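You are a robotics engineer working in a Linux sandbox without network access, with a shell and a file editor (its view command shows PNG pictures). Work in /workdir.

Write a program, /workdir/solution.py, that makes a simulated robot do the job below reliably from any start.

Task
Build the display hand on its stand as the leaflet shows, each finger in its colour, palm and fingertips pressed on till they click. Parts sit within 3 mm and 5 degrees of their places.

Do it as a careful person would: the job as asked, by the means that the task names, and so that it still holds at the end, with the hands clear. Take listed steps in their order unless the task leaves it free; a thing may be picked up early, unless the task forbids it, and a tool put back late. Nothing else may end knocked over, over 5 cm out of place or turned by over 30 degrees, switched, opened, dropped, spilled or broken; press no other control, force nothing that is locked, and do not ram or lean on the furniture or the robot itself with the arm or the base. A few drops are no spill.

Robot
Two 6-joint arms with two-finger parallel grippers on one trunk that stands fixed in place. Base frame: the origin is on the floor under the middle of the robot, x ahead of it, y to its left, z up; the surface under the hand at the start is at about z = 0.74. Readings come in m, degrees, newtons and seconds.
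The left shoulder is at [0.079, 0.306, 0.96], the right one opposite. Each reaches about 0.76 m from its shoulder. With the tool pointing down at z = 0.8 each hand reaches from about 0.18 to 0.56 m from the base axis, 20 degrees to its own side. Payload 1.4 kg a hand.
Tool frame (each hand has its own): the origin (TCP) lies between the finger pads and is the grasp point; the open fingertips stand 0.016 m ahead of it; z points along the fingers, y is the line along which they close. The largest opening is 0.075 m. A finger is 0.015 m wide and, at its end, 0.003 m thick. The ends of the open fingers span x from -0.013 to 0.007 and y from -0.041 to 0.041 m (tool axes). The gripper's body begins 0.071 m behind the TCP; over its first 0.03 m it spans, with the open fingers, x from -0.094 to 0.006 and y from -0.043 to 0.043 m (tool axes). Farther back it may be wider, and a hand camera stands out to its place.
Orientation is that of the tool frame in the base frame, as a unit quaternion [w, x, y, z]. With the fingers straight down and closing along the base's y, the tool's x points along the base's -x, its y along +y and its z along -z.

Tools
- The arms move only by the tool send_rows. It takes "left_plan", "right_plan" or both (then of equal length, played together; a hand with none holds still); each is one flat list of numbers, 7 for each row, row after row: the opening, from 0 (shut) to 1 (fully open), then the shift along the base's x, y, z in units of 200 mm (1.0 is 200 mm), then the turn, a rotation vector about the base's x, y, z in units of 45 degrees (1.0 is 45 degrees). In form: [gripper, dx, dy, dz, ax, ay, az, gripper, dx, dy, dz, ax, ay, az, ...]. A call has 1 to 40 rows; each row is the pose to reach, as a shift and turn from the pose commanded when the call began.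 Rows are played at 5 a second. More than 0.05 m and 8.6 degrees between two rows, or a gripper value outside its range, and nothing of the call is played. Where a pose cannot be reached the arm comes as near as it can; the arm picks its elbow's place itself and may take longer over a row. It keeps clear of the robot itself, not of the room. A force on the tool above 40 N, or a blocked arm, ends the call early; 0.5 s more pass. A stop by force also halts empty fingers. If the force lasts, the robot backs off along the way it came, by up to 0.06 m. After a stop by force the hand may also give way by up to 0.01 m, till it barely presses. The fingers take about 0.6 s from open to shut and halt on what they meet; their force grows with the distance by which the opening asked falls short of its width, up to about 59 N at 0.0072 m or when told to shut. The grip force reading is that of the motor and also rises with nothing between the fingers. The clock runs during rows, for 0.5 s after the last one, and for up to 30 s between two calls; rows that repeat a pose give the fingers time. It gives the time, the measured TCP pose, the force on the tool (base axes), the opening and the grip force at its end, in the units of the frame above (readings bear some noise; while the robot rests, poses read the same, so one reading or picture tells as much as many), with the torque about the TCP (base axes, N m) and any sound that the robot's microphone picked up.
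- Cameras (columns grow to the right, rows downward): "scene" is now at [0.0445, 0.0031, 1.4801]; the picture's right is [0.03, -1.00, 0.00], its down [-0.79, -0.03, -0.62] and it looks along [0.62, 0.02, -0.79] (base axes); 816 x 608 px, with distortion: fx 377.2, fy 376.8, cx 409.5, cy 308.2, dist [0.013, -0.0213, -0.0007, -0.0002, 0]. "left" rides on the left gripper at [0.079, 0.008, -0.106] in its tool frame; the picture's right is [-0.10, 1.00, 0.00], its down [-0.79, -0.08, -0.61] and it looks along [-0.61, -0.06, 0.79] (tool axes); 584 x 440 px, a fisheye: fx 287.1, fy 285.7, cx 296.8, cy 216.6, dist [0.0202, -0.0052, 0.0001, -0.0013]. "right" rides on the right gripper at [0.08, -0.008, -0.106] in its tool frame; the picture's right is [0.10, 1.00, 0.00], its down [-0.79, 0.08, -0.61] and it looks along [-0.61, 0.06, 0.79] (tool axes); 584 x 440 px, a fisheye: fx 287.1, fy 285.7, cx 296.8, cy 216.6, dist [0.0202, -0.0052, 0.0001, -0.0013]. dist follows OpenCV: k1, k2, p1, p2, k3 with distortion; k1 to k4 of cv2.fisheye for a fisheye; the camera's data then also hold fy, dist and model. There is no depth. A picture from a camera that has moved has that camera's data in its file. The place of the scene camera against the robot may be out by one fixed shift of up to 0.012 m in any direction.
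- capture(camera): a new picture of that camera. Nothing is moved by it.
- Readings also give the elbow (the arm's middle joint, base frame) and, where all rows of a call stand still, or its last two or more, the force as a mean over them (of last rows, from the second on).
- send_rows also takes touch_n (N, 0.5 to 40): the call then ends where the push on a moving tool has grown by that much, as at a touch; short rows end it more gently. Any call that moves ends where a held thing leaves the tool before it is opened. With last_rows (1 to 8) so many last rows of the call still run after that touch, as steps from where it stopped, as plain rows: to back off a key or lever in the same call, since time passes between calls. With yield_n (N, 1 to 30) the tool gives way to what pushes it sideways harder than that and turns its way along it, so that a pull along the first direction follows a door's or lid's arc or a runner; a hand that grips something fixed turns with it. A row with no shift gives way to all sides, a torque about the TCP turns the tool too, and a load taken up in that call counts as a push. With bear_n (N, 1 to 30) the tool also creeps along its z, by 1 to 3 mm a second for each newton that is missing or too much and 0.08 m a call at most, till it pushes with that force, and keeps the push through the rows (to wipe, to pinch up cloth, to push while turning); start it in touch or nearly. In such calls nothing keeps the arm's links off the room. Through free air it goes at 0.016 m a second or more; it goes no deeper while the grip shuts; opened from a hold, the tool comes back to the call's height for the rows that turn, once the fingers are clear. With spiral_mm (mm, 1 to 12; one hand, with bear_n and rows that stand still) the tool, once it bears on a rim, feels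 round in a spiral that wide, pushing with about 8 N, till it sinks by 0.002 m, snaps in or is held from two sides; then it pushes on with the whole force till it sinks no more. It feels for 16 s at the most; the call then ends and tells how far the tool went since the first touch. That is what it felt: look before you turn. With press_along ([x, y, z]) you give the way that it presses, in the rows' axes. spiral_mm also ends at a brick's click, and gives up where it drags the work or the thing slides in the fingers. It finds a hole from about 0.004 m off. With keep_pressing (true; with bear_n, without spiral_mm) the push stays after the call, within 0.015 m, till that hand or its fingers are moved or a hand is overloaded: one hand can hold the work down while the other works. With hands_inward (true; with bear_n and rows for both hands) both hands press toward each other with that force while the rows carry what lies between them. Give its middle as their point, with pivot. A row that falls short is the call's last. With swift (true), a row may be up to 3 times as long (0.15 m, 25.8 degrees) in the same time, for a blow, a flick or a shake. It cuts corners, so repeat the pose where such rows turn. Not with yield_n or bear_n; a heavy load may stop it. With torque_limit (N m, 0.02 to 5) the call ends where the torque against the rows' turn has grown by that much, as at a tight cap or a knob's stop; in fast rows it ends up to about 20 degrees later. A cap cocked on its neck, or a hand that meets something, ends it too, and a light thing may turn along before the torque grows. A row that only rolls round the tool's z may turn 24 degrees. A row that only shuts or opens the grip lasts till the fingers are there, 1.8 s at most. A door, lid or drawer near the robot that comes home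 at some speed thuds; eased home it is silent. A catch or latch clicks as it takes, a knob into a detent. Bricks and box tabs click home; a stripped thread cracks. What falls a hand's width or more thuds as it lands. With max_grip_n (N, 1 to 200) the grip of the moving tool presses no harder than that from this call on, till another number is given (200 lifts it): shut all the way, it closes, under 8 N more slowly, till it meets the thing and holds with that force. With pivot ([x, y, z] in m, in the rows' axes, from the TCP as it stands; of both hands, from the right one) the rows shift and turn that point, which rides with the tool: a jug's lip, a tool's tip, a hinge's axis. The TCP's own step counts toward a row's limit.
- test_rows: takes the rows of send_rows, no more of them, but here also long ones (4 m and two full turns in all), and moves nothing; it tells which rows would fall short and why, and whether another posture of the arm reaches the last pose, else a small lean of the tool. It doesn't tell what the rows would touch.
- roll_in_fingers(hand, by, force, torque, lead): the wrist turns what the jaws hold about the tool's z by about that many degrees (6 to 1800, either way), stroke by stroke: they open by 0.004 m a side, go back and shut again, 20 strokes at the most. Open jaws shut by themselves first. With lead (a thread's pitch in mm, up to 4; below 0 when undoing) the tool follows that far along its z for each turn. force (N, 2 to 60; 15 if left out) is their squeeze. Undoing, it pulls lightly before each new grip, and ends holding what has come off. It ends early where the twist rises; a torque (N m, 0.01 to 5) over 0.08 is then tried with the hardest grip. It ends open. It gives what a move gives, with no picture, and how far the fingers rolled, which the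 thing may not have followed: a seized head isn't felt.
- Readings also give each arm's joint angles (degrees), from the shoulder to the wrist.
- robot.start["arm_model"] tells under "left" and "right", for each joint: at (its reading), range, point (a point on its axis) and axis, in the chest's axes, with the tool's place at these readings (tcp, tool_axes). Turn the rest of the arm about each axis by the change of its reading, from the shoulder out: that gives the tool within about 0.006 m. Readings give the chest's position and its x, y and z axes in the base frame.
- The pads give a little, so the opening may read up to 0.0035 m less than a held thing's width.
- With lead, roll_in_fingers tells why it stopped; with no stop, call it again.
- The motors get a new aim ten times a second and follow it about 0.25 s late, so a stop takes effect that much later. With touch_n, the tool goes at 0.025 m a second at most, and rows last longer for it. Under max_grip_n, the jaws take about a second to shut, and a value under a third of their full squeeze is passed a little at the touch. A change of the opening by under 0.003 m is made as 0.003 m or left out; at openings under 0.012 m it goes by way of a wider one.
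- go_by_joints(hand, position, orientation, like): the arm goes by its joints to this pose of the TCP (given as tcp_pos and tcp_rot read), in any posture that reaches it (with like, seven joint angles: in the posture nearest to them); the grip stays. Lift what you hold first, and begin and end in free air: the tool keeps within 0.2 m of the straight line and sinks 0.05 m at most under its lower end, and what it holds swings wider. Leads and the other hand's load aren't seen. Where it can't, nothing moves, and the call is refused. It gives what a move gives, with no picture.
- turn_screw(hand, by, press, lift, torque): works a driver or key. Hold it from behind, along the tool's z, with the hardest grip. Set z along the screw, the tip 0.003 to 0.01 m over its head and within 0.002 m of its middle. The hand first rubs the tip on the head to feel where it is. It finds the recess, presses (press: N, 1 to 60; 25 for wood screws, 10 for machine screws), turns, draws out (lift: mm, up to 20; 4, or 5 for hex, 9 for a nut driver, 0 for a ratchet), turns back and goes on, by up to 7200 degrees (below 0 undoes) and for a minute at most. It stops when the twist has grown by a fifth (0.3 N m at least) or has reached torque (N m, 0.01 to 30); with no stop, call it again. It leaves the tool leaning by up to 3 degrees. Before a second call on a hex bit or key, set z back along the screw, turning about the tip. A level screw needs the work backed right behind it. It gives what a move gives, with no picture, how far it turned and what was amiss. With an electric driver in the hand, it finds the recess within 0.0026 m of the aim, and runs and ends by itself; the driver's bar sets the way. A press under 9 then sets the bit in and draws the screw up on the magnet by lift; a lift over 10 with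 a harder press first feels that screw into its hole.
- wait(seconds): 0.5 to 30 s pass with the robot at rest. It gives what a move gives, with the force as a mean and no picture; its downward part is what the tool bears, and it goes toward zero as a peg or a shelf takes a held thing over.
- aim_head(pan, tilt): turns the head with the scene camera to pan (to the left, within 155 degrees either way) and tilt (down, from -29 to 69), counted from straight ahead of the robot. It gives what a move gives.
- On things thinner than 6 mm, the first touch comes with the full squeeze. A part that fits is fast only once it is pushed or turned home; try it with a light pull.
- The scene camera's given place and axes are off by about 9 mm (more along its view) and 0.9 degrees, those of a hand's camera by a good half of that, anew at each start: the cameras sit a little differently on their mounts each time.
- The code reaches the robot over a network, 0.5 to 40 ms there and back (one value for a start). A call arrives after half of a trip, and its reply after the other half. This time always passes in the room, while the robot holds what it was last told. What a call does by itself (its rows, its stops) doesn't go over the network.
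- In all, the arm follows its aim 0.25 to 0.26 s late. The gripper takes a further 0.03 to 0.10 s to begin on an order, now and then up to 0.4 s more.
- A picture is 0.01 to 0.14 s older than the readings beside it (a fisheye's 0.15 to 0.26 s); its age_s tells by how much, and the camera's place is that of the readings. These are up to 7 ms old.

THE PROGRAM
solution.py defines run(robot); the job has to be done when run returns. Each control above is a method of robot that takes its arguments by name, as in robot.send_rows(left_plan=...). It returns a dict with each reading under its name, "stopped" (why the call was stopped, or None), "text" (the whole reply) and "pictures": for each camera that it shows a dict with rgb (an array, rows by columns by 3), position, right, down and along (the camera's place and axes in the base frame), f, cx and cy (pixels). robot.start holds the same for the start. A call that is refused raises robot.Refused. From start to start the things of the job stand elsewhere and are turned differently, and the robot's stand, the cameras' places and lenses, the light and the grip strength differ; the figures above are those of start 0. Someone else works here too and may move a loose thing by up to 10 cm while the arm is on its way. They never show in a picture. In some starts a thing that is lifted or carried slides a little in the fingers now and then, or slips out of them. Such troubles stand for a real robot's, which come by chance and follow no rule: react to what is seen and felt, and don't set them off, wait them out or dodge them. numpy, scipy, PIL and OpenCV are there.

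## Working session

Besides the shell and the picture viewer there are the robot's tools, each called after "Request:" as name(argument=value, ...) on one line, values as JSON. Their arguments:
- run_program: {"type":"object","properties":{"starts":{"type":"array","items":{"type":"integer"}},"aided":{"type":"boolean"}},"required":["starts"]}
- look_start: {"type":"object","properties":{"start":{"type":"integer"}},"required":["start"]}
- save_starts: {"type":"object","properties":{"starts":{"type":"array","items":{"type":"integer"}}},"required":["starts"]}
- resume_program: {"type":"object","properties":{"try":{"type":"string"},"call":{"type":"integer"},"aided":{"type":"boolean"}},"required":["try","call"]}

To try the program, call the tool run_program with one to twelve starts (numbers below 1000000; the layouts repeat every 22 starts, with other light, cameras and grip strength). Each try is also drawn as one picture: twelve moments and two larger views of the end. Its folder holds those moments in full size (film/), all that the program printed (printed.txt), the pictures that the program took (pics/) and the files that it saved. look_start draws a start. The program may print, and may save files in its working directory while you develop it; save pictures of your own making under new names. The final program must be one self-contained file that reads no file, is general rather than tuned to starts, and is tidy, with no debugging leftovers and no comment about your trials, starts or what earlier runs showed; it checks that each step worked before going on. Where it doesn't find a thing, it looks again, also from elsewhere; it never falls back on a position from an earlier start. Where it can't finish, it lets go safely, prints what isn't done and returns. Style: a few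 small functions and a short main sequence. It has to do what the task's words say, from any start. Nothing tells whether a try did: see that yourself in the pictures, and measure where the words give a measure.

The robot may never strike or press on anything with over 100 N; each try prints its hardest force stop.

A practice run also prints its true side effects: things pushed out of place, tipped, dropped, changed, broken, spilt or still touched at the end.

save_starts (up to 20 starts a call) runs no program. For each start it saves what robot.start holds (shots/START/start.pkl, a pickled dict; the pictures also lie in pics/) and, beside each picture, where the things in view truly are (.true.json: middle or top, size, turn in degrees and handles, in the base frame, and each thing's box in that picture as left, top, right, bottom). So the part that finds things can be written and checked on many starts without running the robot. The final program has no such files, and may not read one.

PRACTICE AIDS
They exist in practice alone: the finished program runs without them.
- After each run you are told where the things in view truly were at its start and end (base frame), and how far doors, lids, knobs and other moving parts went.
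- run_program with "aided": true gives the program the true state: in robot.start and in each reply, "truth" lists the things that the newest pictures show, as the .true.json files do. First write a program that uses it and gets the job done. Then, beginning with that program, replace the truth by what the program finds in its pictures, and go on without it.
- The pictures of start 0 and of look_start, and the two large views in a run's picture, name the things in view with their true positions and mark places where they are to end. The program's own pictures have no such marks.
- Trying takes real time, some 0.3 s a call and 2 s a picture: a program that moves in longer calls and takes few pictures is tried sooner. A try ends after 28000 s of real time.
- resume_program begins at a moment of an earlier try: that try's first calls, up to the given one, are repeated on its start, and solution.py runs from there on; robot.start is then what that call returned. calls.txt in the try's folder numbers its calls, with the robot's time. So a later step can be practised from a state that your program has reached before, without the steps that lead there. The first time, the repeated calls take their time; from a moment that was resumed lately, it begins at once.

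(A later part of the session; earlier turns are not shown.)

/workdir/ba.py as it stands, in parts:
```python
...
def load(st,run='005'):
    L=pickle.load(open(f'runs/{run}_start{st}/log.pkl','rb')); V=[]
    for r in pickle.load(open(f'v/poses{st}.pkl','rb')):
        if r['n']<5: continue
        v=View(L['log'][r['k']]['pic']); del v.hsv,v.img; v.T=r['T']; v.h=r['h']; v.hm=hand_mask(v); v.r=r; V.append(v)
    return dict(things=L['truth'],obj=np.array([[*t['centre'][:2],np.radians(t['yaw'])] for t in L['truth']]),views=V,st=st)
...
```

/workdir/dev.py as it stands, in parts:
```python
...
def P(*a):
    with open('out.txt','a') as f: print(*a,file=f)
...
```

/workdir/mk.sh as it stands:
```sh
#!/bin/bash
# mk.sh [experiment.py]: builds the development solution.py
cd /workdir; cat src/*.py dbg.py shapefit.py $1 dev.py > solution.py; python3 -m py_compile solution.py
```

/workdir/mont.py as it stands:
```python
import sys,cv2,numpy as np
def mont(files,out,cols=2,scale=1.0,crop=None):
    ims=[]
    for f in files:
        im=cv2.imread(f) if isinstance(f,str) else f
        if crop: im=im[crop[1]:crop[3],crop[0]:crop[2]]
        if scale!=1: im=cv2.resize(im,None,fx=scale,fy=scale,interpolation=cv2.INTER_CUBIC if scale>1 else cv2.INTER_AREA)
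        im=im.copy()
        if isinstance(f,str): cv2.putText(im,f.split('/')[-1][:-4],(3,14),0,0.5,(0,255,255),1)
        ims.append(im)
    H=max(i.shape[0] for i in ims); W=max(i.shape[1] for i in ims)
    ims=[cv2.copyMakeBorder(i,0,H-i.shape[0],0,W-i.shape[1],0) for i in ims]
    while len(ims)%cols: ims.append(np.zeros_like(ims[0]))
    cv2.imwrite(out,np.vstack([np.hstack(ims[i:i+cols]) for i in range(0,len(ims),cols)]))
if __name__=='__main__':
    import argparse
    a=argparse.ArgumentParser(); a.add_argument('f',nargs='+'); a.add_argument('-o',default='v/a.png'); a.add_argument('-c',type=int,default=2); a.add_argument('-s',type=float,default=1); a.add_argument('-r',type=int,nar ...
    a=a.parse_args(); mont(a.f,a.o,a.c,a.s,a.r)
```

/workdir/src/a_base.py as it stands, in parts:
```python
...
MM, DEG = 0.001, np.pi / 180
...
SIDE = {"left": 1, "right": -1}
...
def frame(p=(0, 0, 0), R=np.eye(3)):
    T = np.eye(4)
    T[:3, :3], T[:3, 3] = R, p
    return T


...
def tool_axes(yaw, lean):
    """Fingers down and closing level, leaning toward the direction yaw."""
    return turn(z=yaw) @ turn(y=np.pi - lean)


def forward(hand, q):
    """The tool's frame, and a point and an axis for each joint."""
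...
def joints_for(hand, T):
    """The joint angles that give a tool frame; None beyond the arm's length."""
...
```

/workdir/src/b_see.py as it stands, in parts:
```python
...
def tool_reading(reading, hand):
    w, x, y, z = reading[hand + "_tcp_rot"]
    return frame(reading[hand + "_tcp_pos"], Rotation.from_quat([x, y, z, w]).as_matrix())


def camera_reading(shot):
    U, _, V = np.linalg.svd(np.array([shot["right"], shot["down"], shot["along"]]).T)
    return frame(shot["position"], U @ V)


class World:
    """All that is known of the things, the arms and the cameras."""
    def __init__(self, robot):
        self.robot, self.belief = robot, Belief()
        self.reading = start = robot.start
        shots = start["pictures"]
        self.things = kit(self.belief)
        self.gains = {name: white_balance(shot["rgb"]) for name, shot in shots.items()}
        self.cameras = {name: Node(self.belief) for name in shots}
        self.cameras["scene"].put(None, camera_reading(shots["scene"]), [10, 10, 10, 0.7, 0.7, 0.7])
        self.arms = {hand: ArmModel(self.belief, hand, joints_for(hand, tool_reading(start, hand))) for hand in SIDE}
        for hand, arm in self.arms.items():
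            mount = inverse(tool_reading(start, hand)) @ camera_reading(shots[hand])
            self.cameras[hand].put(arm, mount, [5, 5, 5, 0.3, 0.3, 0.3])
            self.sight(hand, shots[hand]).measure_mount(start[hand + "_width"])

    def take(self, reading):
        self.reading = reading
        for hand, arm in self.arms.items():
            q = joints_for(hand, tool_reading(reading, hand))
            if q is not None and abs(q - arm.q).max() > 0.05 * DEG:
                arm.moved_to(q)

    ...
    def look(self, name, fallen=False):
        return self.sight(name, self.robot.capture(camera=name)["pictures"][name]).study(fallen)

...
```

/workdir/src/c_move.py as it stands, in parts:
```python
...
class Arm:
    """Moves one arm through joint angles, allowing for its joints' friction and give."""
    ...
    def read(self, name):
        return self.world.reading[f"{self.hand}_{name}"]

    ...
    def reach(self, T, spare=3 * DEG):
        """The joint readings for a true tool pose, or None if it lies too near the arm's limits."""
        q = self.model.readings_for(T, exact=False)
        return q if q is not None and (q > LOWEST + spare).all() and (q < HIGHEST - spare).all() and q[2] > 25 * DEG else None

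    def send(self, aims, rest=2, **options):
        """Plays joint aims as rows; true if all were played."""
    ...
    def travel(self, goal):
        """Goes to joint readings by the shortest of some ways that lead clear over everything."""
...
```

```bash
cd /workdir; cat $(ls -d runs/* | tail -1)/out.txt
```

```text
  look 1 call 3 s 18 min 0.83 d 0.0 0.00
  look 2 call 5 r 10 min 0.86 d 5.0 3.91
  look 3 call 7 r 10 min 0.85 d 5.9 0.82
  look 4 call 9 r 10 min 0.87 d 3.8 0.41
  look 5 call 11 r 4 min 0.93 d 0.5 0.32
[ 0.46  0.47 -1.69] [-1.82 -0.08  1.51] [-0.3   1.7   2.62] [ 0.09 -0.92 -2.38  1.49 -0.12 -0.01] [-0.09  0.3  -0.11 -0.   -0.22  0.01]
[0.83 0.09 0.43] [ 0.37 -1.95  0.  ] [-0.24 -0.15  0.88] [-0.35  0.14  0.1   0.01 -0.16 -0.16] [-0.08  0.05 -0.09 -0.11 -0.14  0.08]
[-0.51  0.47  1.81] [0.62 1.71 0.05] [ 0.81 -0.51 -0.47] [-0.01  0.53  1.34 -1.77 -0.22  0.31] [ 0.   -0.25  0.04  0.04 -0.19 -0.08]
[0.39 0.05 0.23] [-1.34 -0.11 -0.49] [-0.59 -1.32 -0.42] [-0.05 -0.74  0.93 -0.11 -0.28  0.19] [ 0.02  0.07 -0.14  0.05  0.14  0.18]
[1.08 0.03 0.41] [ 0.19  1.26 -0.11] [-0.73  1.77 -0.59] [ 0.25 -0.4  -1.02  1.33  0.15 -0.22] [ 0.    0.11 -0.19 -0.06  0.14 -0.01]
[0.73 1.25 0.58] [-0.38 -0.41 -0.68] [-0.05 -2.13 -0.61] [-0.31 -0.45  0.69 -0.32 -0.12 -0.26] [ 0.11  0.22 -0.42  0.17  0.06  0.2 ]
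[ 0.1  -0.48 -0.94] [ 0.49 -0.07 -1.5 ] [ 0.1   0.87 -0.06] [ 0.32  0.17  1.53 -1.94  0.02  0.44] [-0.04  0.28 -0.31  0.37  0.01 -0.16]
[-0.83 -0.61 -1.02] [ 0.92  0.15 -0.2 ] [-0.94 -1.97 -2.11] [-0.56  0.51 -0.97  0.55  0.17 -0.27] [-0.04 -0.14  0.41 -0.16  0.13 -0.04]
creep [0. 0. 0. 0. 0. 0.]
[ 2.11 -0.05  1.49] [ 0.66 -1.19 -0.07] [0.87 0.15 0.22] [-0.34 -1.08 -1.56  1.65 -0.02 -0.22] [-0.11 -0.09 -0.33  0.02 -0.21 -0.15]
[ 0.99  0.16 -0.34] [0.48 0.44 0.48] [-0.72  0.74  0.53] [ 0.02 -0.72  0.96 -0.45  0.39  0.07] [-0.02  0.25 -0.27  0.07 -0.06 -0.07]
[-0.53 -0.94 -0.29] [-0.36 -0.85 -0.03] [1.09 0.08 0.07] [-0.11  1.04  0.76 -1.51  0.09 -0.03] [-0.07 -0.09  0.22 -0.12  0.18 -0.14]
[1.1  0.68 0.69] [-0.21  0.1  -0.4 ] [-0.19  1.44  0.14] [ 0.03  0.21 -0.43  0.52 -0.13 -0.24] [-0.03 -0.   -0.21  0.06 -0.31 -0.11]
[ 1.63 -0.07  1.31] [ 1.55 -0.57  1.93] [-1.22 -0.65 -0.07] [-0.14 -1.06 -0.67  1.54  0.28 -0.21] [-0.03  0.22 -0.64  0.46  0.06  0.15]
[-0.23  0.19 -0.13] [-0.14 -1.05 -0.23] [0.18 1.62 1.14] [-0.68  0.5  -1.51  0.96 -0.05 -0.54] [-0.05  0.18 -0.19  0.29 -0.24 -0.19]
[-0.44  0.61  0.01] [ 0.86  0.19 -0.62] [-0.2  -0.47 -0.88] [-0.01  1.07  0.7  -1.73  0.29 -0.13] [-0.05 -0.06  0.1   0.02 -0.05 -0.03]
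[ 0.64 -0.74  0.49] [ 0.54  0.71 -0.02] [0.92 0.7  0.2 ] [ 0.93 -0.51 -0.48  0.95  0.04  0.47] [-0.08  0.01 -0.13  0.07  0.15  0.03]
creep [ 0.04 -0.03  0.07 -0.05  0.11  0.16]
z 86.5 want 86.0 cam z 56.4 model 35.1 [-0.5, 0.0, 1.0]
z 83.0 want 82.0 cam z 52.8 model 31.5 [-0.5, -0.1, 1.0]
z 79.2 want 78.0 cam z 49.2 model 27.9 [-1.1, 0.2, -0.2]
z 75.3 want 74.0 cam z 45.3 model 24.0 [-1.2, 0.2, 1.6]
z 69.4 want 70.0 cam z 39.6 model 18.3 [-0.2, 0.3, 0.9]
z 67.0 want 66.0 cam z 37.0 model 15.6 [-0.9, -0.4, 0.5]
z 62.9 want 62.0 cam z 32.8 model 11.4 [-1.5, 0.4, 1.1]
z 59.0 want 58.0 cam z 28.8 model 7.4 [-0.3, 0.0, -0.5]
z 54.6 want 54.0 cam z 24.1 model 2.8 [-0.7, 0.1, 0.4]
z 50.8 want 50.0 cam z 20.9 model -0.4 [0.0, -0.2, 1.1]
z 46.4 want 46.0 cam z 16.7 model -4.6 [0.0, 0.6, 0.5]
z 42.1 want 42.0 cam z 12.9 model -8.4 [0.4, 0.1, 0.1]
z 39.8 want 38.0 cam z 10.9 model -10.5 [-3.0, 2.0, 4.0]
z 39.1 want 34.0 cam z 10.3 model -11.1 [-7.8, 3.0, 14.2]
[ 0.08 -0.01 -0.11]
  look 6 call 80 s 17 min 0.82 d 0.0 0.00
real 46 in calls 43 calls 81 looks 6
```

```bash
cd /workdir; cat > t14.py <<'E'
exec(open('src/a_base.py').read()+open('src/b_see.py').read()+open('dbg.py').read())
for st in (13,19):
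  L=pickle.load(open(f'runs/005_start{st}/log.pkl','rb'))['log'][1:]
  for h in SIDE:
    E=[];Pp=[]
    for e in L:
        if e['cam']!=h: continue
        r=e['read']; a=np.array(r[h+'_joint angles']); q=np.radians(a[[0,1,3,4,5,6]]-[0,0,0,0,90,0]); q0=joints_for(h,tool_reading(r,h)); E.append(np.r_[q0,a])
    E=np.array(E); 
    print(np.degrees(E[:2,:6]),E[:2,6:])
    for j,k in enumerate([0,1,3,4,5,6]): c=np.polyfit(E[:,6+k],E[:,j]/DEG,1); print(c.round(3),'%.3f'%np.std(np.polyval(c,E[:,6+k])-E[:,j]/DEG),end=' | ')
    print()
E
python3 t14.py | grep '|'; python3 mont.py runs/009_start0/see/006.jpg -c 1 -r 700 200 1224 640
```

```text
[-1.    0.01] 0.032 | [1.   0.01] 0.059 | [1.   0.07] 0.085 | [ 1.   -0.01] 0.081 | [-1.   89.91] 0.057 | [-1.   -0.02] 0.056 | 
[1. 0.] 0.051 | [ 1.   -0.01] 0.069 | [ 1.   -0.02] 0.088 | [ 1.   -0.01] 0.072 | [  1.   -89.96] 0.058 | [ 1.   -0.01] 0.050 | 
[-1.   -0.01] 0.041 | [1.   0.01] 0.051 | [1.   0.13] 0.078 | [1.   0.06] 0.071 | [-1.   90.04] 0.048 | [-1.   -0.02] 0.057 | 
[ 1. -0.] 0.045 | [1.   0.02] 0.055 | [1.   0.02] 0.064 | [1.   0.04] 0.060 | [  1.   -90.03] 0.060 | [1.   0.01] 0.075 | 
```

View /workdir/v/a.png

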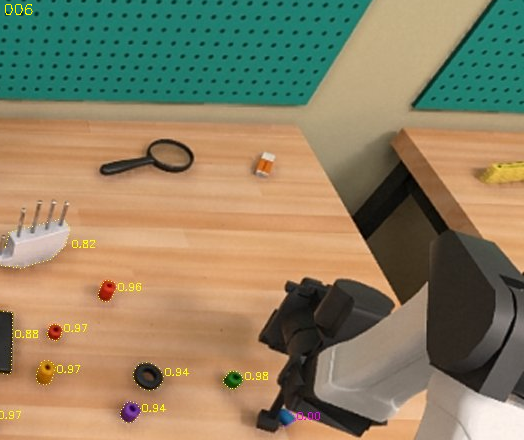

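```bash
cd /workdir; python3 - <<'E'
s=open('src/b_see.py').read()
s=s.replace('''def camera_reading(shot):''','''def joint_reading(reading, hand):
    """The joint angles, sharpened by the finer reading of the tool's position."""
    sign = -SIDE[hand]
    q = np.radians(np.delete(reading[hand + "_joint angles"], 2) - (0, 0, 0, 0, 90, 0)) * (sign, 1, 1, 1, sign, sign)
    T, points, axes = forward(hand, q)
    J = np.cross(axes, T[:3, 3] - points).T
    return q + J.T @ np.linalg.solve(J @ J.T + 0.02 * np.eye(3), reading[hand + "_tcp_pos"] - T[:3, 3])


def camera_reading(shot):''')
s=s.replace("joints_for(hand, tool_reading(start, hand))","joint_reading(start, hand)").replace("""            q = joints_for(hand, tool_reading(reading, hand))
            if q is not None and abs""","""            q = joint_reading(reading, hand)
            if abs""")
open('src/b_see.py','w').write(s)
E
cat > e1.py <<'E'
def EXPERIMENT(robot):
    w=World(robot); a=Arm(robot,w,'right'); w.look('scene')
    q0=a.reach(frame((.5,-.35,.95),tool_axes(0,30*DEG))); a.travel(q0); a.aim=a.aim.copy(); base=a.aim.copy(); out=[]
    sg=np.array([1,1,-1,1,1,1])
    for d in [1,2,1.8,1.6,1.4,1.2,1,.8,.6,.4,.2,.4,.6,.8,1,1.2,1.4,1.6,1.8,2,1,0,1,2,0,2,2.5,3,3.1,3.2,3.3,3.4,3.5,8,3,3.5,4]:
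        a.send([base+d*DEG*sg]); q=joint_reading(w.reading,'right'); P('%.1f'%d,(q-base)/DEG*sg,'gap',(a.aim-q)/DEG*sg)
        if d in(8,2.5): w.take(robot.wait(seconds=1)); q=joint_reading(w.reading,'right'); P('  w',(q-base)/DEG*sg)
E
./mk.sh e1.py
```

```text
(no output)
```

Request:
run_program(starts=[0])

```text
start 0: the program ran to its end; ended at 48 s after 41 calls; force stops 0; side effects: none; picture: runs/010_start0/film.png
truly, at the start (base frame, m): hand stand middle [0.476, -0.042, 0.777], turned -95.0 degrees; cuff middle [0.325, 0.005, 0.752], turned -53.0 degrees; wrist ring middle [0.423, -0.303, 0.747], turned 41.0 degrees; long finger segment middle [0.346, -0.074, 0.757], turned 131.0 degrees; long finger segment middle [0.562, -0.266, 0.755], turned -97.0 degrees; short finger segment middle [0.488, -0.18, 0.749], turned 12.0 degrees; long finger segment middle [0.416, -0.158, 0.758], turned -103.0 degrees; short finger segment middle [0.46, 0.37, 0.751], turned -42.0 degrees; long finger segment middle [0.369, 0.114, 0.756], turned -92.0 degrees; short finger segment middle [0.421, -0.418, 0.749], turned 13.0 degrees; long finger segment middle [0.366, -0.266, 0.752], turned -19.0 degrees; short finger segment middle [0.427, 0.234, 0.747], turned -82.0 degrees; palm middle [0.629, -0.149, 0.809], turned -69.0 degrees; fingertip middle [0.36, 0.375, 0.749], turned -177.0 degrees; fingertip middle [0.506, 0.138, 0.749], turned -61.0 degrees; fingertip middle [0.442, 0.131, 0.749], turned 160.0 degrees
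truly, at the end (base frame, m): hand stand middle [0.476, -0.042, 0.777], turned -95.0 degrees; cuff middle [0.325, 0.005, 0.752], turned -53.0 degrees; wrist ring middle [0.423, -0.303, 0.747], turned 41.0 degrees; long finger segment middle [0.346, -0.074, 0.757], turned 131.0 degrees; long finger segment middle [0.562, -0.266, 0.755], turned -97.0 degrees; short finger segment middle [0.488, -0.18, 0.749], turned 12.0 degrees; long finger segment middle [0.416, -0.158, 0.758], turned -103.0 degrees; short finger segment middle [0.46, 0.37, 0.751], turned -42.0 degrees; long finger segment middle [0.369, 0.114, 0.756], turned -92.0 degrees; short finger segment middle [0.421, -0.418, 0.749], turned 13.0 degrees; long finger segment middle [0.366, -0.266, 0.752], turned -19.0 degrees; short finger segment middle [0.427, 0.234, 0.747], turned -82.0 degrees; palm middle [0.629, -0.149, 0.809], turned -69.0 degrees; fingertip middle [0.36, 0.375, 0.749], turned -177.0 degrees; fingertip middle [0.506, 0.138, 0.749], turned -61.0 degrees; fingertip middle [0.442, 0.131, 0.749], turned 160.0 degrees
```

```bash
cd /workdir; cat $(ls -d runs/* | tail -1)/out.txt
```

```text
  look 1 call 1 s 18 min 0.83 d 0.0 0.00
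1.0 [0.79 0.56 0.63 0.74 0.67 0.63] gap [0.21 0.44 0.37 0.26 0.33 0.37]
2.0 [1.97 1.64 1.77 1.92 1.88 1.62] gap [0.03 0.36 0.23 0.08 0.12 0.38]
1.8 [1.88 1.65 1.75 1.83 1.87 1.53] gap [-0.08  0.15  0.05 -0.03 -0.07  0.27]
1.6 [1.78 1.64 1.76 1.83 1.77 1.53] gap [-0.18 -0.04 -0.16 -0.23 -0.17  0.07]
1.4 [1.67 1.55 1.36 1.43 1.77 1.53] gap [-0.27 -0.15  0.04 -0.03 -0.37 -0.13]
1.2 [1.53 1.58 1.35 1.42 1.75 1.43] gap [-0.33 -0.38 -0.15 -0.22 -0.55 -0.23]
1.0 [1.36 1.54 1.34 1.44 1.68 1.32] gap [-0.36 -0.54 -0.34 -0.44 -0.68 -0.32]
0.8 [1.01 1.12 0.78 0.83 0.96 1.03] gap [-0.21 -0.32  0.02 -0.03 -0.16 -0.23]
0.6 [0.78 1.09 0.77 0.85 0.87 0.83] gap [-0.18 -0.49 -0.17 -0.25 -0.27 -0.23]
0.4 [0.66 1.1  0.79 0.83 0.78 0.72] gap [-0.26 -0.7  -0.39 -0.43 -0.38 -0.32]
0.2 [0.4  0.54 0.24 0.25 0.56 0.33] gap [-0.2  -0.34 -0.04 -0.05 -0.36 -0.13]
0.4 [0.47 0.52 0.14 0.16 0.57 0.33] gap [-0.07 -0.12  0.26  0.24 -0.17  0.07]
0.6 [0.6  0.57 0.19 0.29 0.57 0.33] gap [0.   0.03 0.41 0.31 0.03 0.27]
0.8 [0.7  0.6  0.23 0.38 0.67 0.43] gap [0.1  0.2  0.57 0.42 0.13 0.37]
1.0 [0.82 0.84 0.87 0.92 0.86 0.83] gap [0.18 0.16 0.13 0.08 0.14 0.17]
1.2 [0.96 0.86 0.87 0.91 0.88 0.92] gap [0.24 0.34 0.33 0.29 0.32 0.28]
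1.4 [1.1  0.92 0.88 1.12 0.87 0.93] gap [0.3  0.48 0.52 0.28 0.53 0.47]
1.6 [1.57 1.19 1.08 1.24 1.58 1.42] gap [0.03 0.41 0.52 0.36 0.02 0.18]
1.8 [1.69 1.31 1.24 1.27 1.67 1.53] gap [0.11 0.49 0.56 0.53 0.13 0.27]
2.0 [1.82 1.63 1.55 1.75 1.66 1.73] gap [0.18 0.37 0.45 0.25 0.34 0.27]
1.0 [1.27 1.55 1.56 1.53 1.38 1.32] gap [-0.27 -0.55 -0.56 -0.53 -0.38 -0.32]
0.0 [0.27 0.43 0.34 0.46 0.68 0.23] gap [-0.27 -0.43 -0.34 -0.46 -0.68 -0.23]
1.0 [0.85 0.59 0.66 0.85 0.98 0.52] gap [0.15 0.41 0.34 0.15 0.02 0.48]
2.0 [1.86 1.6  1.47 1.55 1.68 1.72] gap [0.14 0.4  0.53 0.45 0.32 0.28]
0.0 [ 0.17  0.35  0.08  0.11  0.38 -0.08] gap [-0.17 -0.35 -0.08 -0.11 -0.38  0.08]
2.0 [1.58 1.25 1.11 1.37 1.37 1.43] gap [0.42 0.75 0.89 0.63 0.63 0.57]
2.5 [2.41 2.23 2.17 2.13 2.36 2.13] gap [0.09 0.27 0.33 0.37 0.14 0.37]
  w [2.41 2.23 2.17 2.13 2.36 2.13]
3.0 [2.87 2.77 2.75 2.83 2.78 2.82] gap [0.13 0.23 0.25 0.17 0.22 0.18]
3.1 [2.87 2.77 2.75 2.83 2.78 2.82] gap [0.23 0.33 0.35 0.27 0.32 0.28]
3.2 [3.02 2.77 2.74 2.83 2.86 3.03] gap [0.18 0.43 0.46 0.37 0.34 0.17]
3.3 [3.09 2.89 2.87 2.85 2.87 3.13] gap [0.21 0.41 0.43 0.45 0.43 0.17]
3.4 [3.32 3.03 3.05 3.15 3.26 3.03] gap [0.08 0.37 0.35 0.25 0.14 0.37]
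3.5 [3.42 3.15 3.06 3.13 3.26 3.13] gap [0.08 0.35 0.44 0.37 0.24 0.37]
8.0 [7.98 7.62 7.84 8.06 7.77 7.73] gap [ 0.02  0.38  0.16 -0.06  0.23  0.27]
  w [7.98 7.62 7.84 8.06 7.77 7.73]
3.0 [3.24 3.43 3.16 3.14 3.59 3.02] gap [-0.24 -0.43 -0.16 -0.14 -0.59 -0.02]
3.5 [3.49 3.54 3.54 3.55 3.57 3.23] gap [ 0.01 -0.04 -0.04 -0.05 -0.07  0.27]
4.0 [3.85 3.62 3.68 3.72 3.78 3.82] gap [0.15 0.38 0.32 0.28 0.22 0.18]
real 19 in calls 18 calls 41 looks 1
```

```bash
cd /workdir && cat src/a_base.py && cat src/c_move.py
```

```text
"""Builds the display hand on its stand: cuff, wrist ring, palm, long and short segments, fingertips.

One Kalman filter holds the poses of all parts together with the errors of both arms and their
cameras, and is fed with the parts' outlines in every picture. Grips are chosen by inverse
kinematics and a clearance model; a part that can't go straight to its place is set down in between.
"""
import itertools

import cv2
import numpy as np
from scipy.spatial import ConvexHull
from scipy.spatial.transform import Rotation

MM, DEG = 0.001, np.pi / 180
TABLE = 0.74
UP = np.array([0, 0, 1.0])
SIDE = {"left": 1, "right": -1}


# ---------------------------------------------------------------- geometry

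def unit(v):
    return v / np.linalg.norm(v, axis=-1, keepdims=True)


def turn(x=0.0, y=0.0, z=0.0):
    """The rotation matrix of a rotation vector."""
    return cv2.Rodrigues(np.array([x, y, z], float))[0]


def frame(p=(0, 0, 0), R=np.eye(3)):
    T = np.eye(4)
    T[:3, :3], T[:3, 3] = R, p
    return T


def inverse(T):
    return frame(-T[:3, :3].T @ T[:3, 3], T[:3, :3].T)


def apply(T, points):
    return np.asarray(points) @ T[:3, :3].T + T[:3, 3]


def rotvec(R):
    return Rotation.from_matrix(R[:3, :3]).as_rotvec()


def adjoint(T):
    A = np.zeros((6, 6))
    A[:3, :3] = A[3:, 3:] = T[:3, :3]
    A[:3, 3:] = np.cross(T[:3, 3], T[:3, :3].T).T
    return A


def heading(v):
    return np.arctan2(v[1], v[0])


def wrap(angle, period=2 * np.pi):
    return (angle + period / 2) % period - period / 2


# ---------------------------------------------------------------- arm kinematics

UPPER_ARM, FOREARM, WRIST = 0.264, np.array([-0.06, 0, 0.245]), 0.0739
WRIST_TO_TCP = np.array([0.044, 0, 0.1663])
LOWEST, HIGHEST = np.radians([-140, -88, 14, -88, -88, -118]), np.radians([140, 118, 175, 88, 88, 118])


def shoulder(hand):
    return np.array([0.06, 0.3 * SIDE[hand], 0.96])


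def tool_axes(yaw, lean):
    """Fingers down and closing level, leaning toward the direction yaw."""
    return turn(z=yaw) @ turn(y=np.pi - lean)


def forward(hand, q):
    """The tool's frame, and a point and an axis for each joint."""
    R = turn(z=q[0])
    points, across = [shoulder(hand), shoulder(hand) + 0.02 * R[:, 0]], R[:, 1]
    for angle, link in zip(q[1:4], (UPPER_ARM * UP, FOREARM, WRIST * UP)):
        R = R @ turn(y=angle)
        points.append(points[-1] + R @ link)
    swing, R = R[:, 0], R @ turn(x=q[4]) @ turn(z=q[5])
    return (frame(points[-1] + R @ WRIST_TO_TCP, R), np.array(points + points[-1:]),
            np.array([UP, across, across, across, swing, R[:, 2]]))


def joints_for(hand, T):
    """The joint angles that give a tool frame; None beyond the arm's length."""
    w = apply(T, -WRIST_TO_TCP) - shoulder(hand)
    M = turn(z=-heading(w)) @ T[:3, :3]
    pitch = np.arctan2(M[0, 2], M[2, 2]) % (2 * np.pi)
    r, z = np.hypot(w[0], w[1]) - 0.02 - WRIST * np.sin(pitch), w[2] - WRIST * np.cos(pitch)
    fore = np.linalg.norm(FOREARM)
    cosine = (r * r + z * z - UPPER_ARM ** 2 - fore ** 2) / (2 * UPPER_ARM * fore)
    if abs(cosine) > 1:
        return None
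    bend = np.arccos(cosine)
    lift = np.arctan2(r, z) - np.arctan2(fore * np.sin(bend), UPPER_ARM + fore * cosine)
    elbow = bend + np.arctan2(-FOREARM[0], FOREARM[2])
    return np.array([heading(w), lift, elbow, pitch - lift - elbow, -np.arcsin(M[1, 2]), np.arctan2(M[1, 0], M[1, 1])])


def gravity_torque(hand, q):
    T, points, axes = forward(hand, q)
    masses = np.array([0, 1.47, 0.98, 0.47, 0.40, 0.85])
    centres = np.vstack([(points[:-1] + points[1:]) / 2, apply(T, [-0.03, 0, -0.097])])
    moments = np.cumsum((masses[:, None] * centres)[::-1], 0)[::-1] - np.cumsum(masses[::-1])[::-1, None] * points
    return (np.cross(moments, -9.81 * UP) * axes).sum(1)


# ---------------------------------------------------------------- shapes

class Solid:
    """A convex piece, given by its corners in mm. The outline of a shiny one isn't measured."""

    def __init__(self, corners, shiny=False):
        self.corners, self.shiny = np.asarray(corners, float) * MM, shiny
        self.planes = np.unique(ConvexHull(self.corners).equations.round(6), axis=0)
        self.middle = (self.corners.min(0) + self.corners.max(0)) / 2
        self.reach = np.linalg.norm(self.corners - self.middle, axis=1).max()

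    def distances(self, points):
        return points @ self.planes[:, :3].T + self.planes[:, 3]

    def skin(self, step=4 * MM):
        """Points spread over the surface."""
        axes = [np.linspace(a, b, int((b - a) / step) + 2) for a, b in zip(self.corners.min(0), self.corners.max(0))]
        grid = np.stack(np.meshgrid(*axes), -1).reshape(-1, 3)
        d = self.distances(grid)
        return (grid - self.planes[d.argmax(1), :3] * d.max(1)[:, None])[abs(d.max(1)) < step / 2]

    def entered_at(self, origin, rays):
        """How far along each ray the solid begins; infinite for a miss."""
        rate = rays @ self.planes[:, :3].T + 1e-12
        t = -self.distances(origin) / rate
        near, far = np.where(rate < 0, t, 0).max(1), np.where(rate > 0, t, np.inf).min(1)
        return np.where(near < far, near, np.inf)


def lathe(profile, x=0, sides=32, shiny=False):
    angles = np.arange(sides) * 2 * np.pi / sides
    return Solid([(x + r * np.cos(a), r * np.sin(a), z) for r, z in profile for a in angles], shiny)


def bead(diameter, height, chamfer):
    r = diameter / 2
    return lathe([(r - chamfer, 0), (r, chamfer), (r, height - chamfer), (r - chamfer, height)])


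def slab(outline, thickness, shiny=False):
    return Solid([(x, y, z) for x, z in outline for y in (-thickness / 2, thickness / 2)], shiny)


def box(xs, ys, zs, shiny=False):
    return Solid(list(itertools.product(xs, ys, zs)), shiny)


# finger colour: (pin's x on the palm, height of its foot, lengths of its segments), in mm
DIGITS = {"orange": (-62, 35, (34,)), "red": (-36, 69, (31, 18)), "yellow": (-12, 69, (36, 22)),
          "green": (12, 69, (32, 19)), "purple": (36, 69, (25, 15))}
PIN_STUB = 11
PLATE, CUFF_HEIGHT, RING_HEIGHT, TENON_TOP = 12, 24, 14, 74
PLATE_CORNERS = [(sx * (75 - i), sy * (50 - j), z) for sx in (1, -1) for sy in (1, -1)
                 for z, i, j in ((0, 2, 2), (2, 2, 0), (2, 0, 2), (10.5, 1.5, 0), (10.5, 0, 1.5), (PLATE, 1.5, 1.5))]
STAND_SHAPE = [Solid(PLATE_CORNERS), lathe([(9, PLATE), (9, 52)], sides=12, shiny=True),
               box((-7.5, 7.5), (-4, 4), (52, TENON_TOP), shiny=True)]
CUFF_SHAPE = [lathe([(26.8, 0), (27.05, 2.4), (27.05, 10.5), (25, 17.8), (22.9, 23.3), (21, CUFF_HEIGHT)])]
RING_SHAPE = [bead(38.05, RING_HEIGHT, 2.9)]
TIP_SHAPE = [lathe([(8.45, 0), (8.87, 0.45), (8.87, 12.3), (8, 16), (6.05, 19), (3.05, 21)])]
PALM_SHAPE = [slab([(-27.2, 0), (27.3, 0), (47.4, 26.7), (47.4, 69), (-46, 69), (-46, 26.7)], 24.3),
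              slab([(-27.2, 0), (0, 0), (0, 34.9), (-71, 34.9), (-71, 25.7)], 24.3)]
PALM_SHAPE += [lathe([(2.5, foot), (2.5, foot + sum(lengths) + PIN_STUB)], x, 8, shiny=True)
               for x, foot, lengths in DIGITS.values()]

# One finger's outline as its camera sees it: (x, distance from the pad's face, z) in the tool's axes, in mm.
FINGER = np.array([(6.5, 23.2, -52.1), (6.1, 21.3, -45.9), (6.1, 13.9, -28), (6.1, 7.6, -13), (5.5, 5.6, 0), (5.9, 2.6, 15.3),
                   (4.6, 0, 16), (-6, 0, 16), (-19.3, 0, 1), (-28.8, 0, -14), (-38.9, 0, -29)])
FINGER_PIECES = [[(x, y, z) for z, back, thick in levels for x in (6, back) for y in (0, thick)]
                 for levels in ([(16, -6, 2.8), (1, -19.3, 5.5), (-13, -28.3, 7.6)], [(-13, -28.3, 7.6), (-45, -55, 21.3)],
                                [(-45, -55, 21.3), (-71, -94, 24)])]
FINGER_SOLIDS = {side: [Solid(np.multiply(piece, (1, side, 1))) for piece in FINGER_PIECES] for side in (1, -1)}
GRIPPER_SOLIDS = [box((-96, 8), (-52, 52), (-112, -55)), box((62, 97), (-26, 26), (-124, -88)),
                  box((0, 80), (-18, 18), (-135, -105)), lathe([(36, -205), (36, -110)], -44, 8)]
OPEN = 0.075


def finger_solids(width):
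    return [(solid, frame([0, side * width / 2, 0])) for side in (1, -1) for solid in FINGER_SOLIDS[side]]


# ---------------------------------------------------------------- clearance

def stacked_planes(solids):
    most = max(len(solid.planes) for solid in solids)
    return np.array([np.resize(solid.planes, (most, 4)) for solid in solids], np.float32)


TOOL_PLANES = stacked_planes(FINGER_SOLIDS[1] + GRIPPER_SOLIDS)
TOOL_CORNERS = np.vstack([solid.corners for solid in GRIPPER_SOLIDS + FINGER_SOLIDS[1] + FINGER_SOLIDS[-1]])


def clearance(T, width, cloud, margin=0.0):
    """How near a tool at T comes to a cloud of points, up to 30 mm; all but the fingers count margin nearer."""
    local = (cloud - T[:3, 3]) @ T[:3, :3]
    local[:, 1] = abs(local[:, 1])
    local = local[(local[:, 1] < 0.09) & (abs(local[:, 0]) < 0.13) & (local[:, 2] < 0.046)].astype(np.float32)
    if not len(local):
        return 0.03
    planes, fingers = TOOL_PLANES.copy(), len(FINGER_PIECES)
    planes[:fingers, :, 3] -= planes[:fingers, :, 1] * width / 2
    planes[fingers:, :, 3] -= margin
    return min((planes[..., :3] @ local.T + planes[..., 3:]).max(1).min(), 0.03)


def height_over_table(T):
    return (TOOL_CORNERS @ T[2, :3]).min() + T[2, 3] - TABLE


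def link_clearance(points, cloud):
    """How near the wrist and forearm come to a cloud of points."""
    middles = np.array([points[4], points[3], 0.7 * points[3] + 0.3 * points[2]])
    high = cloud[cloud[:, 2] > middles[:, 2].min() - 0.08]
    return np.linalg.norm(high[:, None] - middles, axis=2).min(initial=0.08) - 0.05


def raised(T, height):
    return frame(height * UP) @ T


# ---------------------------------------------------------------- moving

class Stuck(Exception):
    """The job can't go on."""


class Arm:
    """Moves one arm through joint angles, allowing for its joints' friction and give."""
    LAG = np.radians([0.17, 0.39, 0.35, 0.26, 0.27, 0.27])

    def __init__(self, robot, world, hand):
        self.robot, self.world, self.hand, self.model = robot, world, hand, world.arms[hand]
        self.aim, self.opening, self.load = self.model.q, OPEN, None
        self.parking = np.radians([75 * SIDE[hand], -5, 100, 65, 0, 0])

    def read(self, name):
        return self.world.reading[f"{self.hand}_{name}"]

    def pose(self):
        return self.model.pose()

    def reach(self, T, spare=3 * DEG):
        """The joint readings for a true tool pose, or None if it lies too near the arm's limits."""
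        q = self.model.readings_for(T, exact=False)
        return q if q is not None and (q > LOWEST + spare).all() and (q < HIGHEST - spare).all() and q[2] > 25 * DEG else None

    def send(self, aims, rest=2, **options):
        """Plays joint aims as rows; true if all were played."""
        start, rows = forward(self.hand, self.aim)[0], []
        for q in list(aims) + [aims[-1]] * rest:
            T = forward(self.hand, q)[0]
            rows += [self.opening / OPEN, *(T - start)[:3, 3] / 0.2, *rotvec(T @ inverse(start)) / (45 * DEG)]
        reply = self.robot.send_rows(**{self.hand + "_plan": [float(v) for v in rows]}, **options)
        self.world.take(reply)
        whole = not reply["stopped"] and "short" not in reply["text"] and "out of reach" not in reply["text"]
        self.aim = aims[-1] if whole else self.model.q
        return whole

    def follow(self, path, step=0.035, **options):
        """Goes through free air along joint readings and ends at rest on the last."""
        motion = path[-1] - ([self.model.q] + list(path))[-2]
        gap = self.aim - self.model.q
        last = path[-1] + np.where(abs(motion) > 0.02 * DEG, self.LAG * np.sign(motion), gap)
        aims = [self.aim]
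        for q in list(path[:-1]) + [last]:
            aims += list(np.linspace(aims[-1], q, self.steps(aims[-1], q, step) + 1)[1:])
        for first in range(1, len(aims), 20):
            if not self.send(aims[first:first + 20], 2 * (first + 20 >= len(aims)), **options):
                return False
        self.model.came_from(path[-1] - motion)
        self.aim = self.model.q + np.clip(self.aim - self.model.q, -1.3 * self.LAG, 1.3 * self.LAG)
        return True

    def steps(self, a, b, step):
        poses = [forward(self.hand, q)[0] for q in np.linspace(a, b, 5)]
        shares = [max(np.linalg.norm((B - A)[:3, 3]) / step, np.linalg.norm(rotvec(B @ inverse(A))) / (7 * DEG))
                  for A, B in zip(poses, poses[1:])]
        return max(1, int(np.ceil(4 * max(shares))))

    def line(self, T, step=0.015, **options):
        """Goes straight to a true tool pose."""
        start = self.pose()
        shift, spin = (T - start)[:3, 3], rotvec(T @ inverse(start))
        shares = np.linspace(0, 1, int(np.linalg.norm(shift) / step) + 2)[1:]
        path = [self.model.readings_for(frame(start[:3, 3] + s * shift, turn(*s * spin) @ start[:3, :3])) for s in shares]
        path = [np.clip(q, LOWEST, HIGHEST) for q in itertools.takewhile(lambda q: q is not None, path)]
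        return bool(path) and self.follow(path, 1.5 * step, **options) and len(path) == len(shares)

    def settle(self, T, point=(0, 0, 0), within=0.5 * MM):
        """Goes straight to a tool pose and corrects till a point of the tool is where it should be."""
        for _ in range(4):
            if np.linalg.norm(apply(self.pose(), point) - apply(T, point)) < within:
                break
            self.line(T)

    def grip(self, opening, **options):
        self.opening = float(np.clip(opening, 0, OPEN))
        self.send([self.aim], 2, **options)

    def room(self, q, cloud):
        """The clearance of the arm and its load at some joint readings."""
        T, points, _ = forward(self.hand, q + self.model.slack(0, 0))
        T, points = self.model.footing() @ T, apply(self.model.footing(), points)
        room = min(clearance(T, max(self.opening, self.read("width")), cloud), height_over_table(T), link_clearance(points, cloud))
        if self.load:
            held = T @ self.load.local()
            near = apply(inverse(held), cloud)
            near = near[np.linalg.norm(near, axis=1) < self.load.height + 0.1]
            room = min([room, apply(held, self.load.skin)[:, 2].min() - TABLE]
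                       + [solid.distances(near).max(1).min(initial=1) for solid in self.load.solids[:2]])
        return room

    def travel(self, goal):
        """Goes to joint readings by the shortest of some ways that lead clear over everything."""
        start, cloud = self.model.q, self.world.cloud(self.load)
        lifts = np.radians([(0, -a, b, -c, 0, 0) for a, b, c in
                            ((0, 0, 0), (10, 0, 0), (20, 0, 0), (20, 20, 0), (20, 0, 20), (35, 10, 0), (35, 35, 0), (50, 30, 10))])
        wanted = min(0.02, self.room(start, cloud) - 1 * MM, self.room(goal, cloud) - 1 * MM)
        best = -np.inf, None
        for out, back in sorted(itertools.product(lifts, lifts), key=lambda pair: abs(np.array(pair)).sum()):
            path = [start] + [np.clip(q, LOWEST + 2 * DEG, HIGHEST - 2 * DEG) for q in (start + out, goal + back)] + [goal]
            room = np.inf
            for q in (q for a, b in zip(path, path[1:]) for q in np.linspace(a, b, int(abs(b - a).max() / (2 * DEG)) + 1)[1:]):
                room = min(room, self.room(q, cloud))
                if room <= best[0]:
                    break
            best = max(best, (room, path), key=lambda way: way[0])
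            if room >= wanted:
                break
        path = [q for a, q in zip(best[1], best[1][1:]) if abs(q - a).max() > 1e-6]
        return not path or self.follow(path, 0.03 if self.load else 0.045)

    def park(self):
        if abs(self.model.q - self.parking).max() > 3 * DEG:
            self.travel(self.parking)
```

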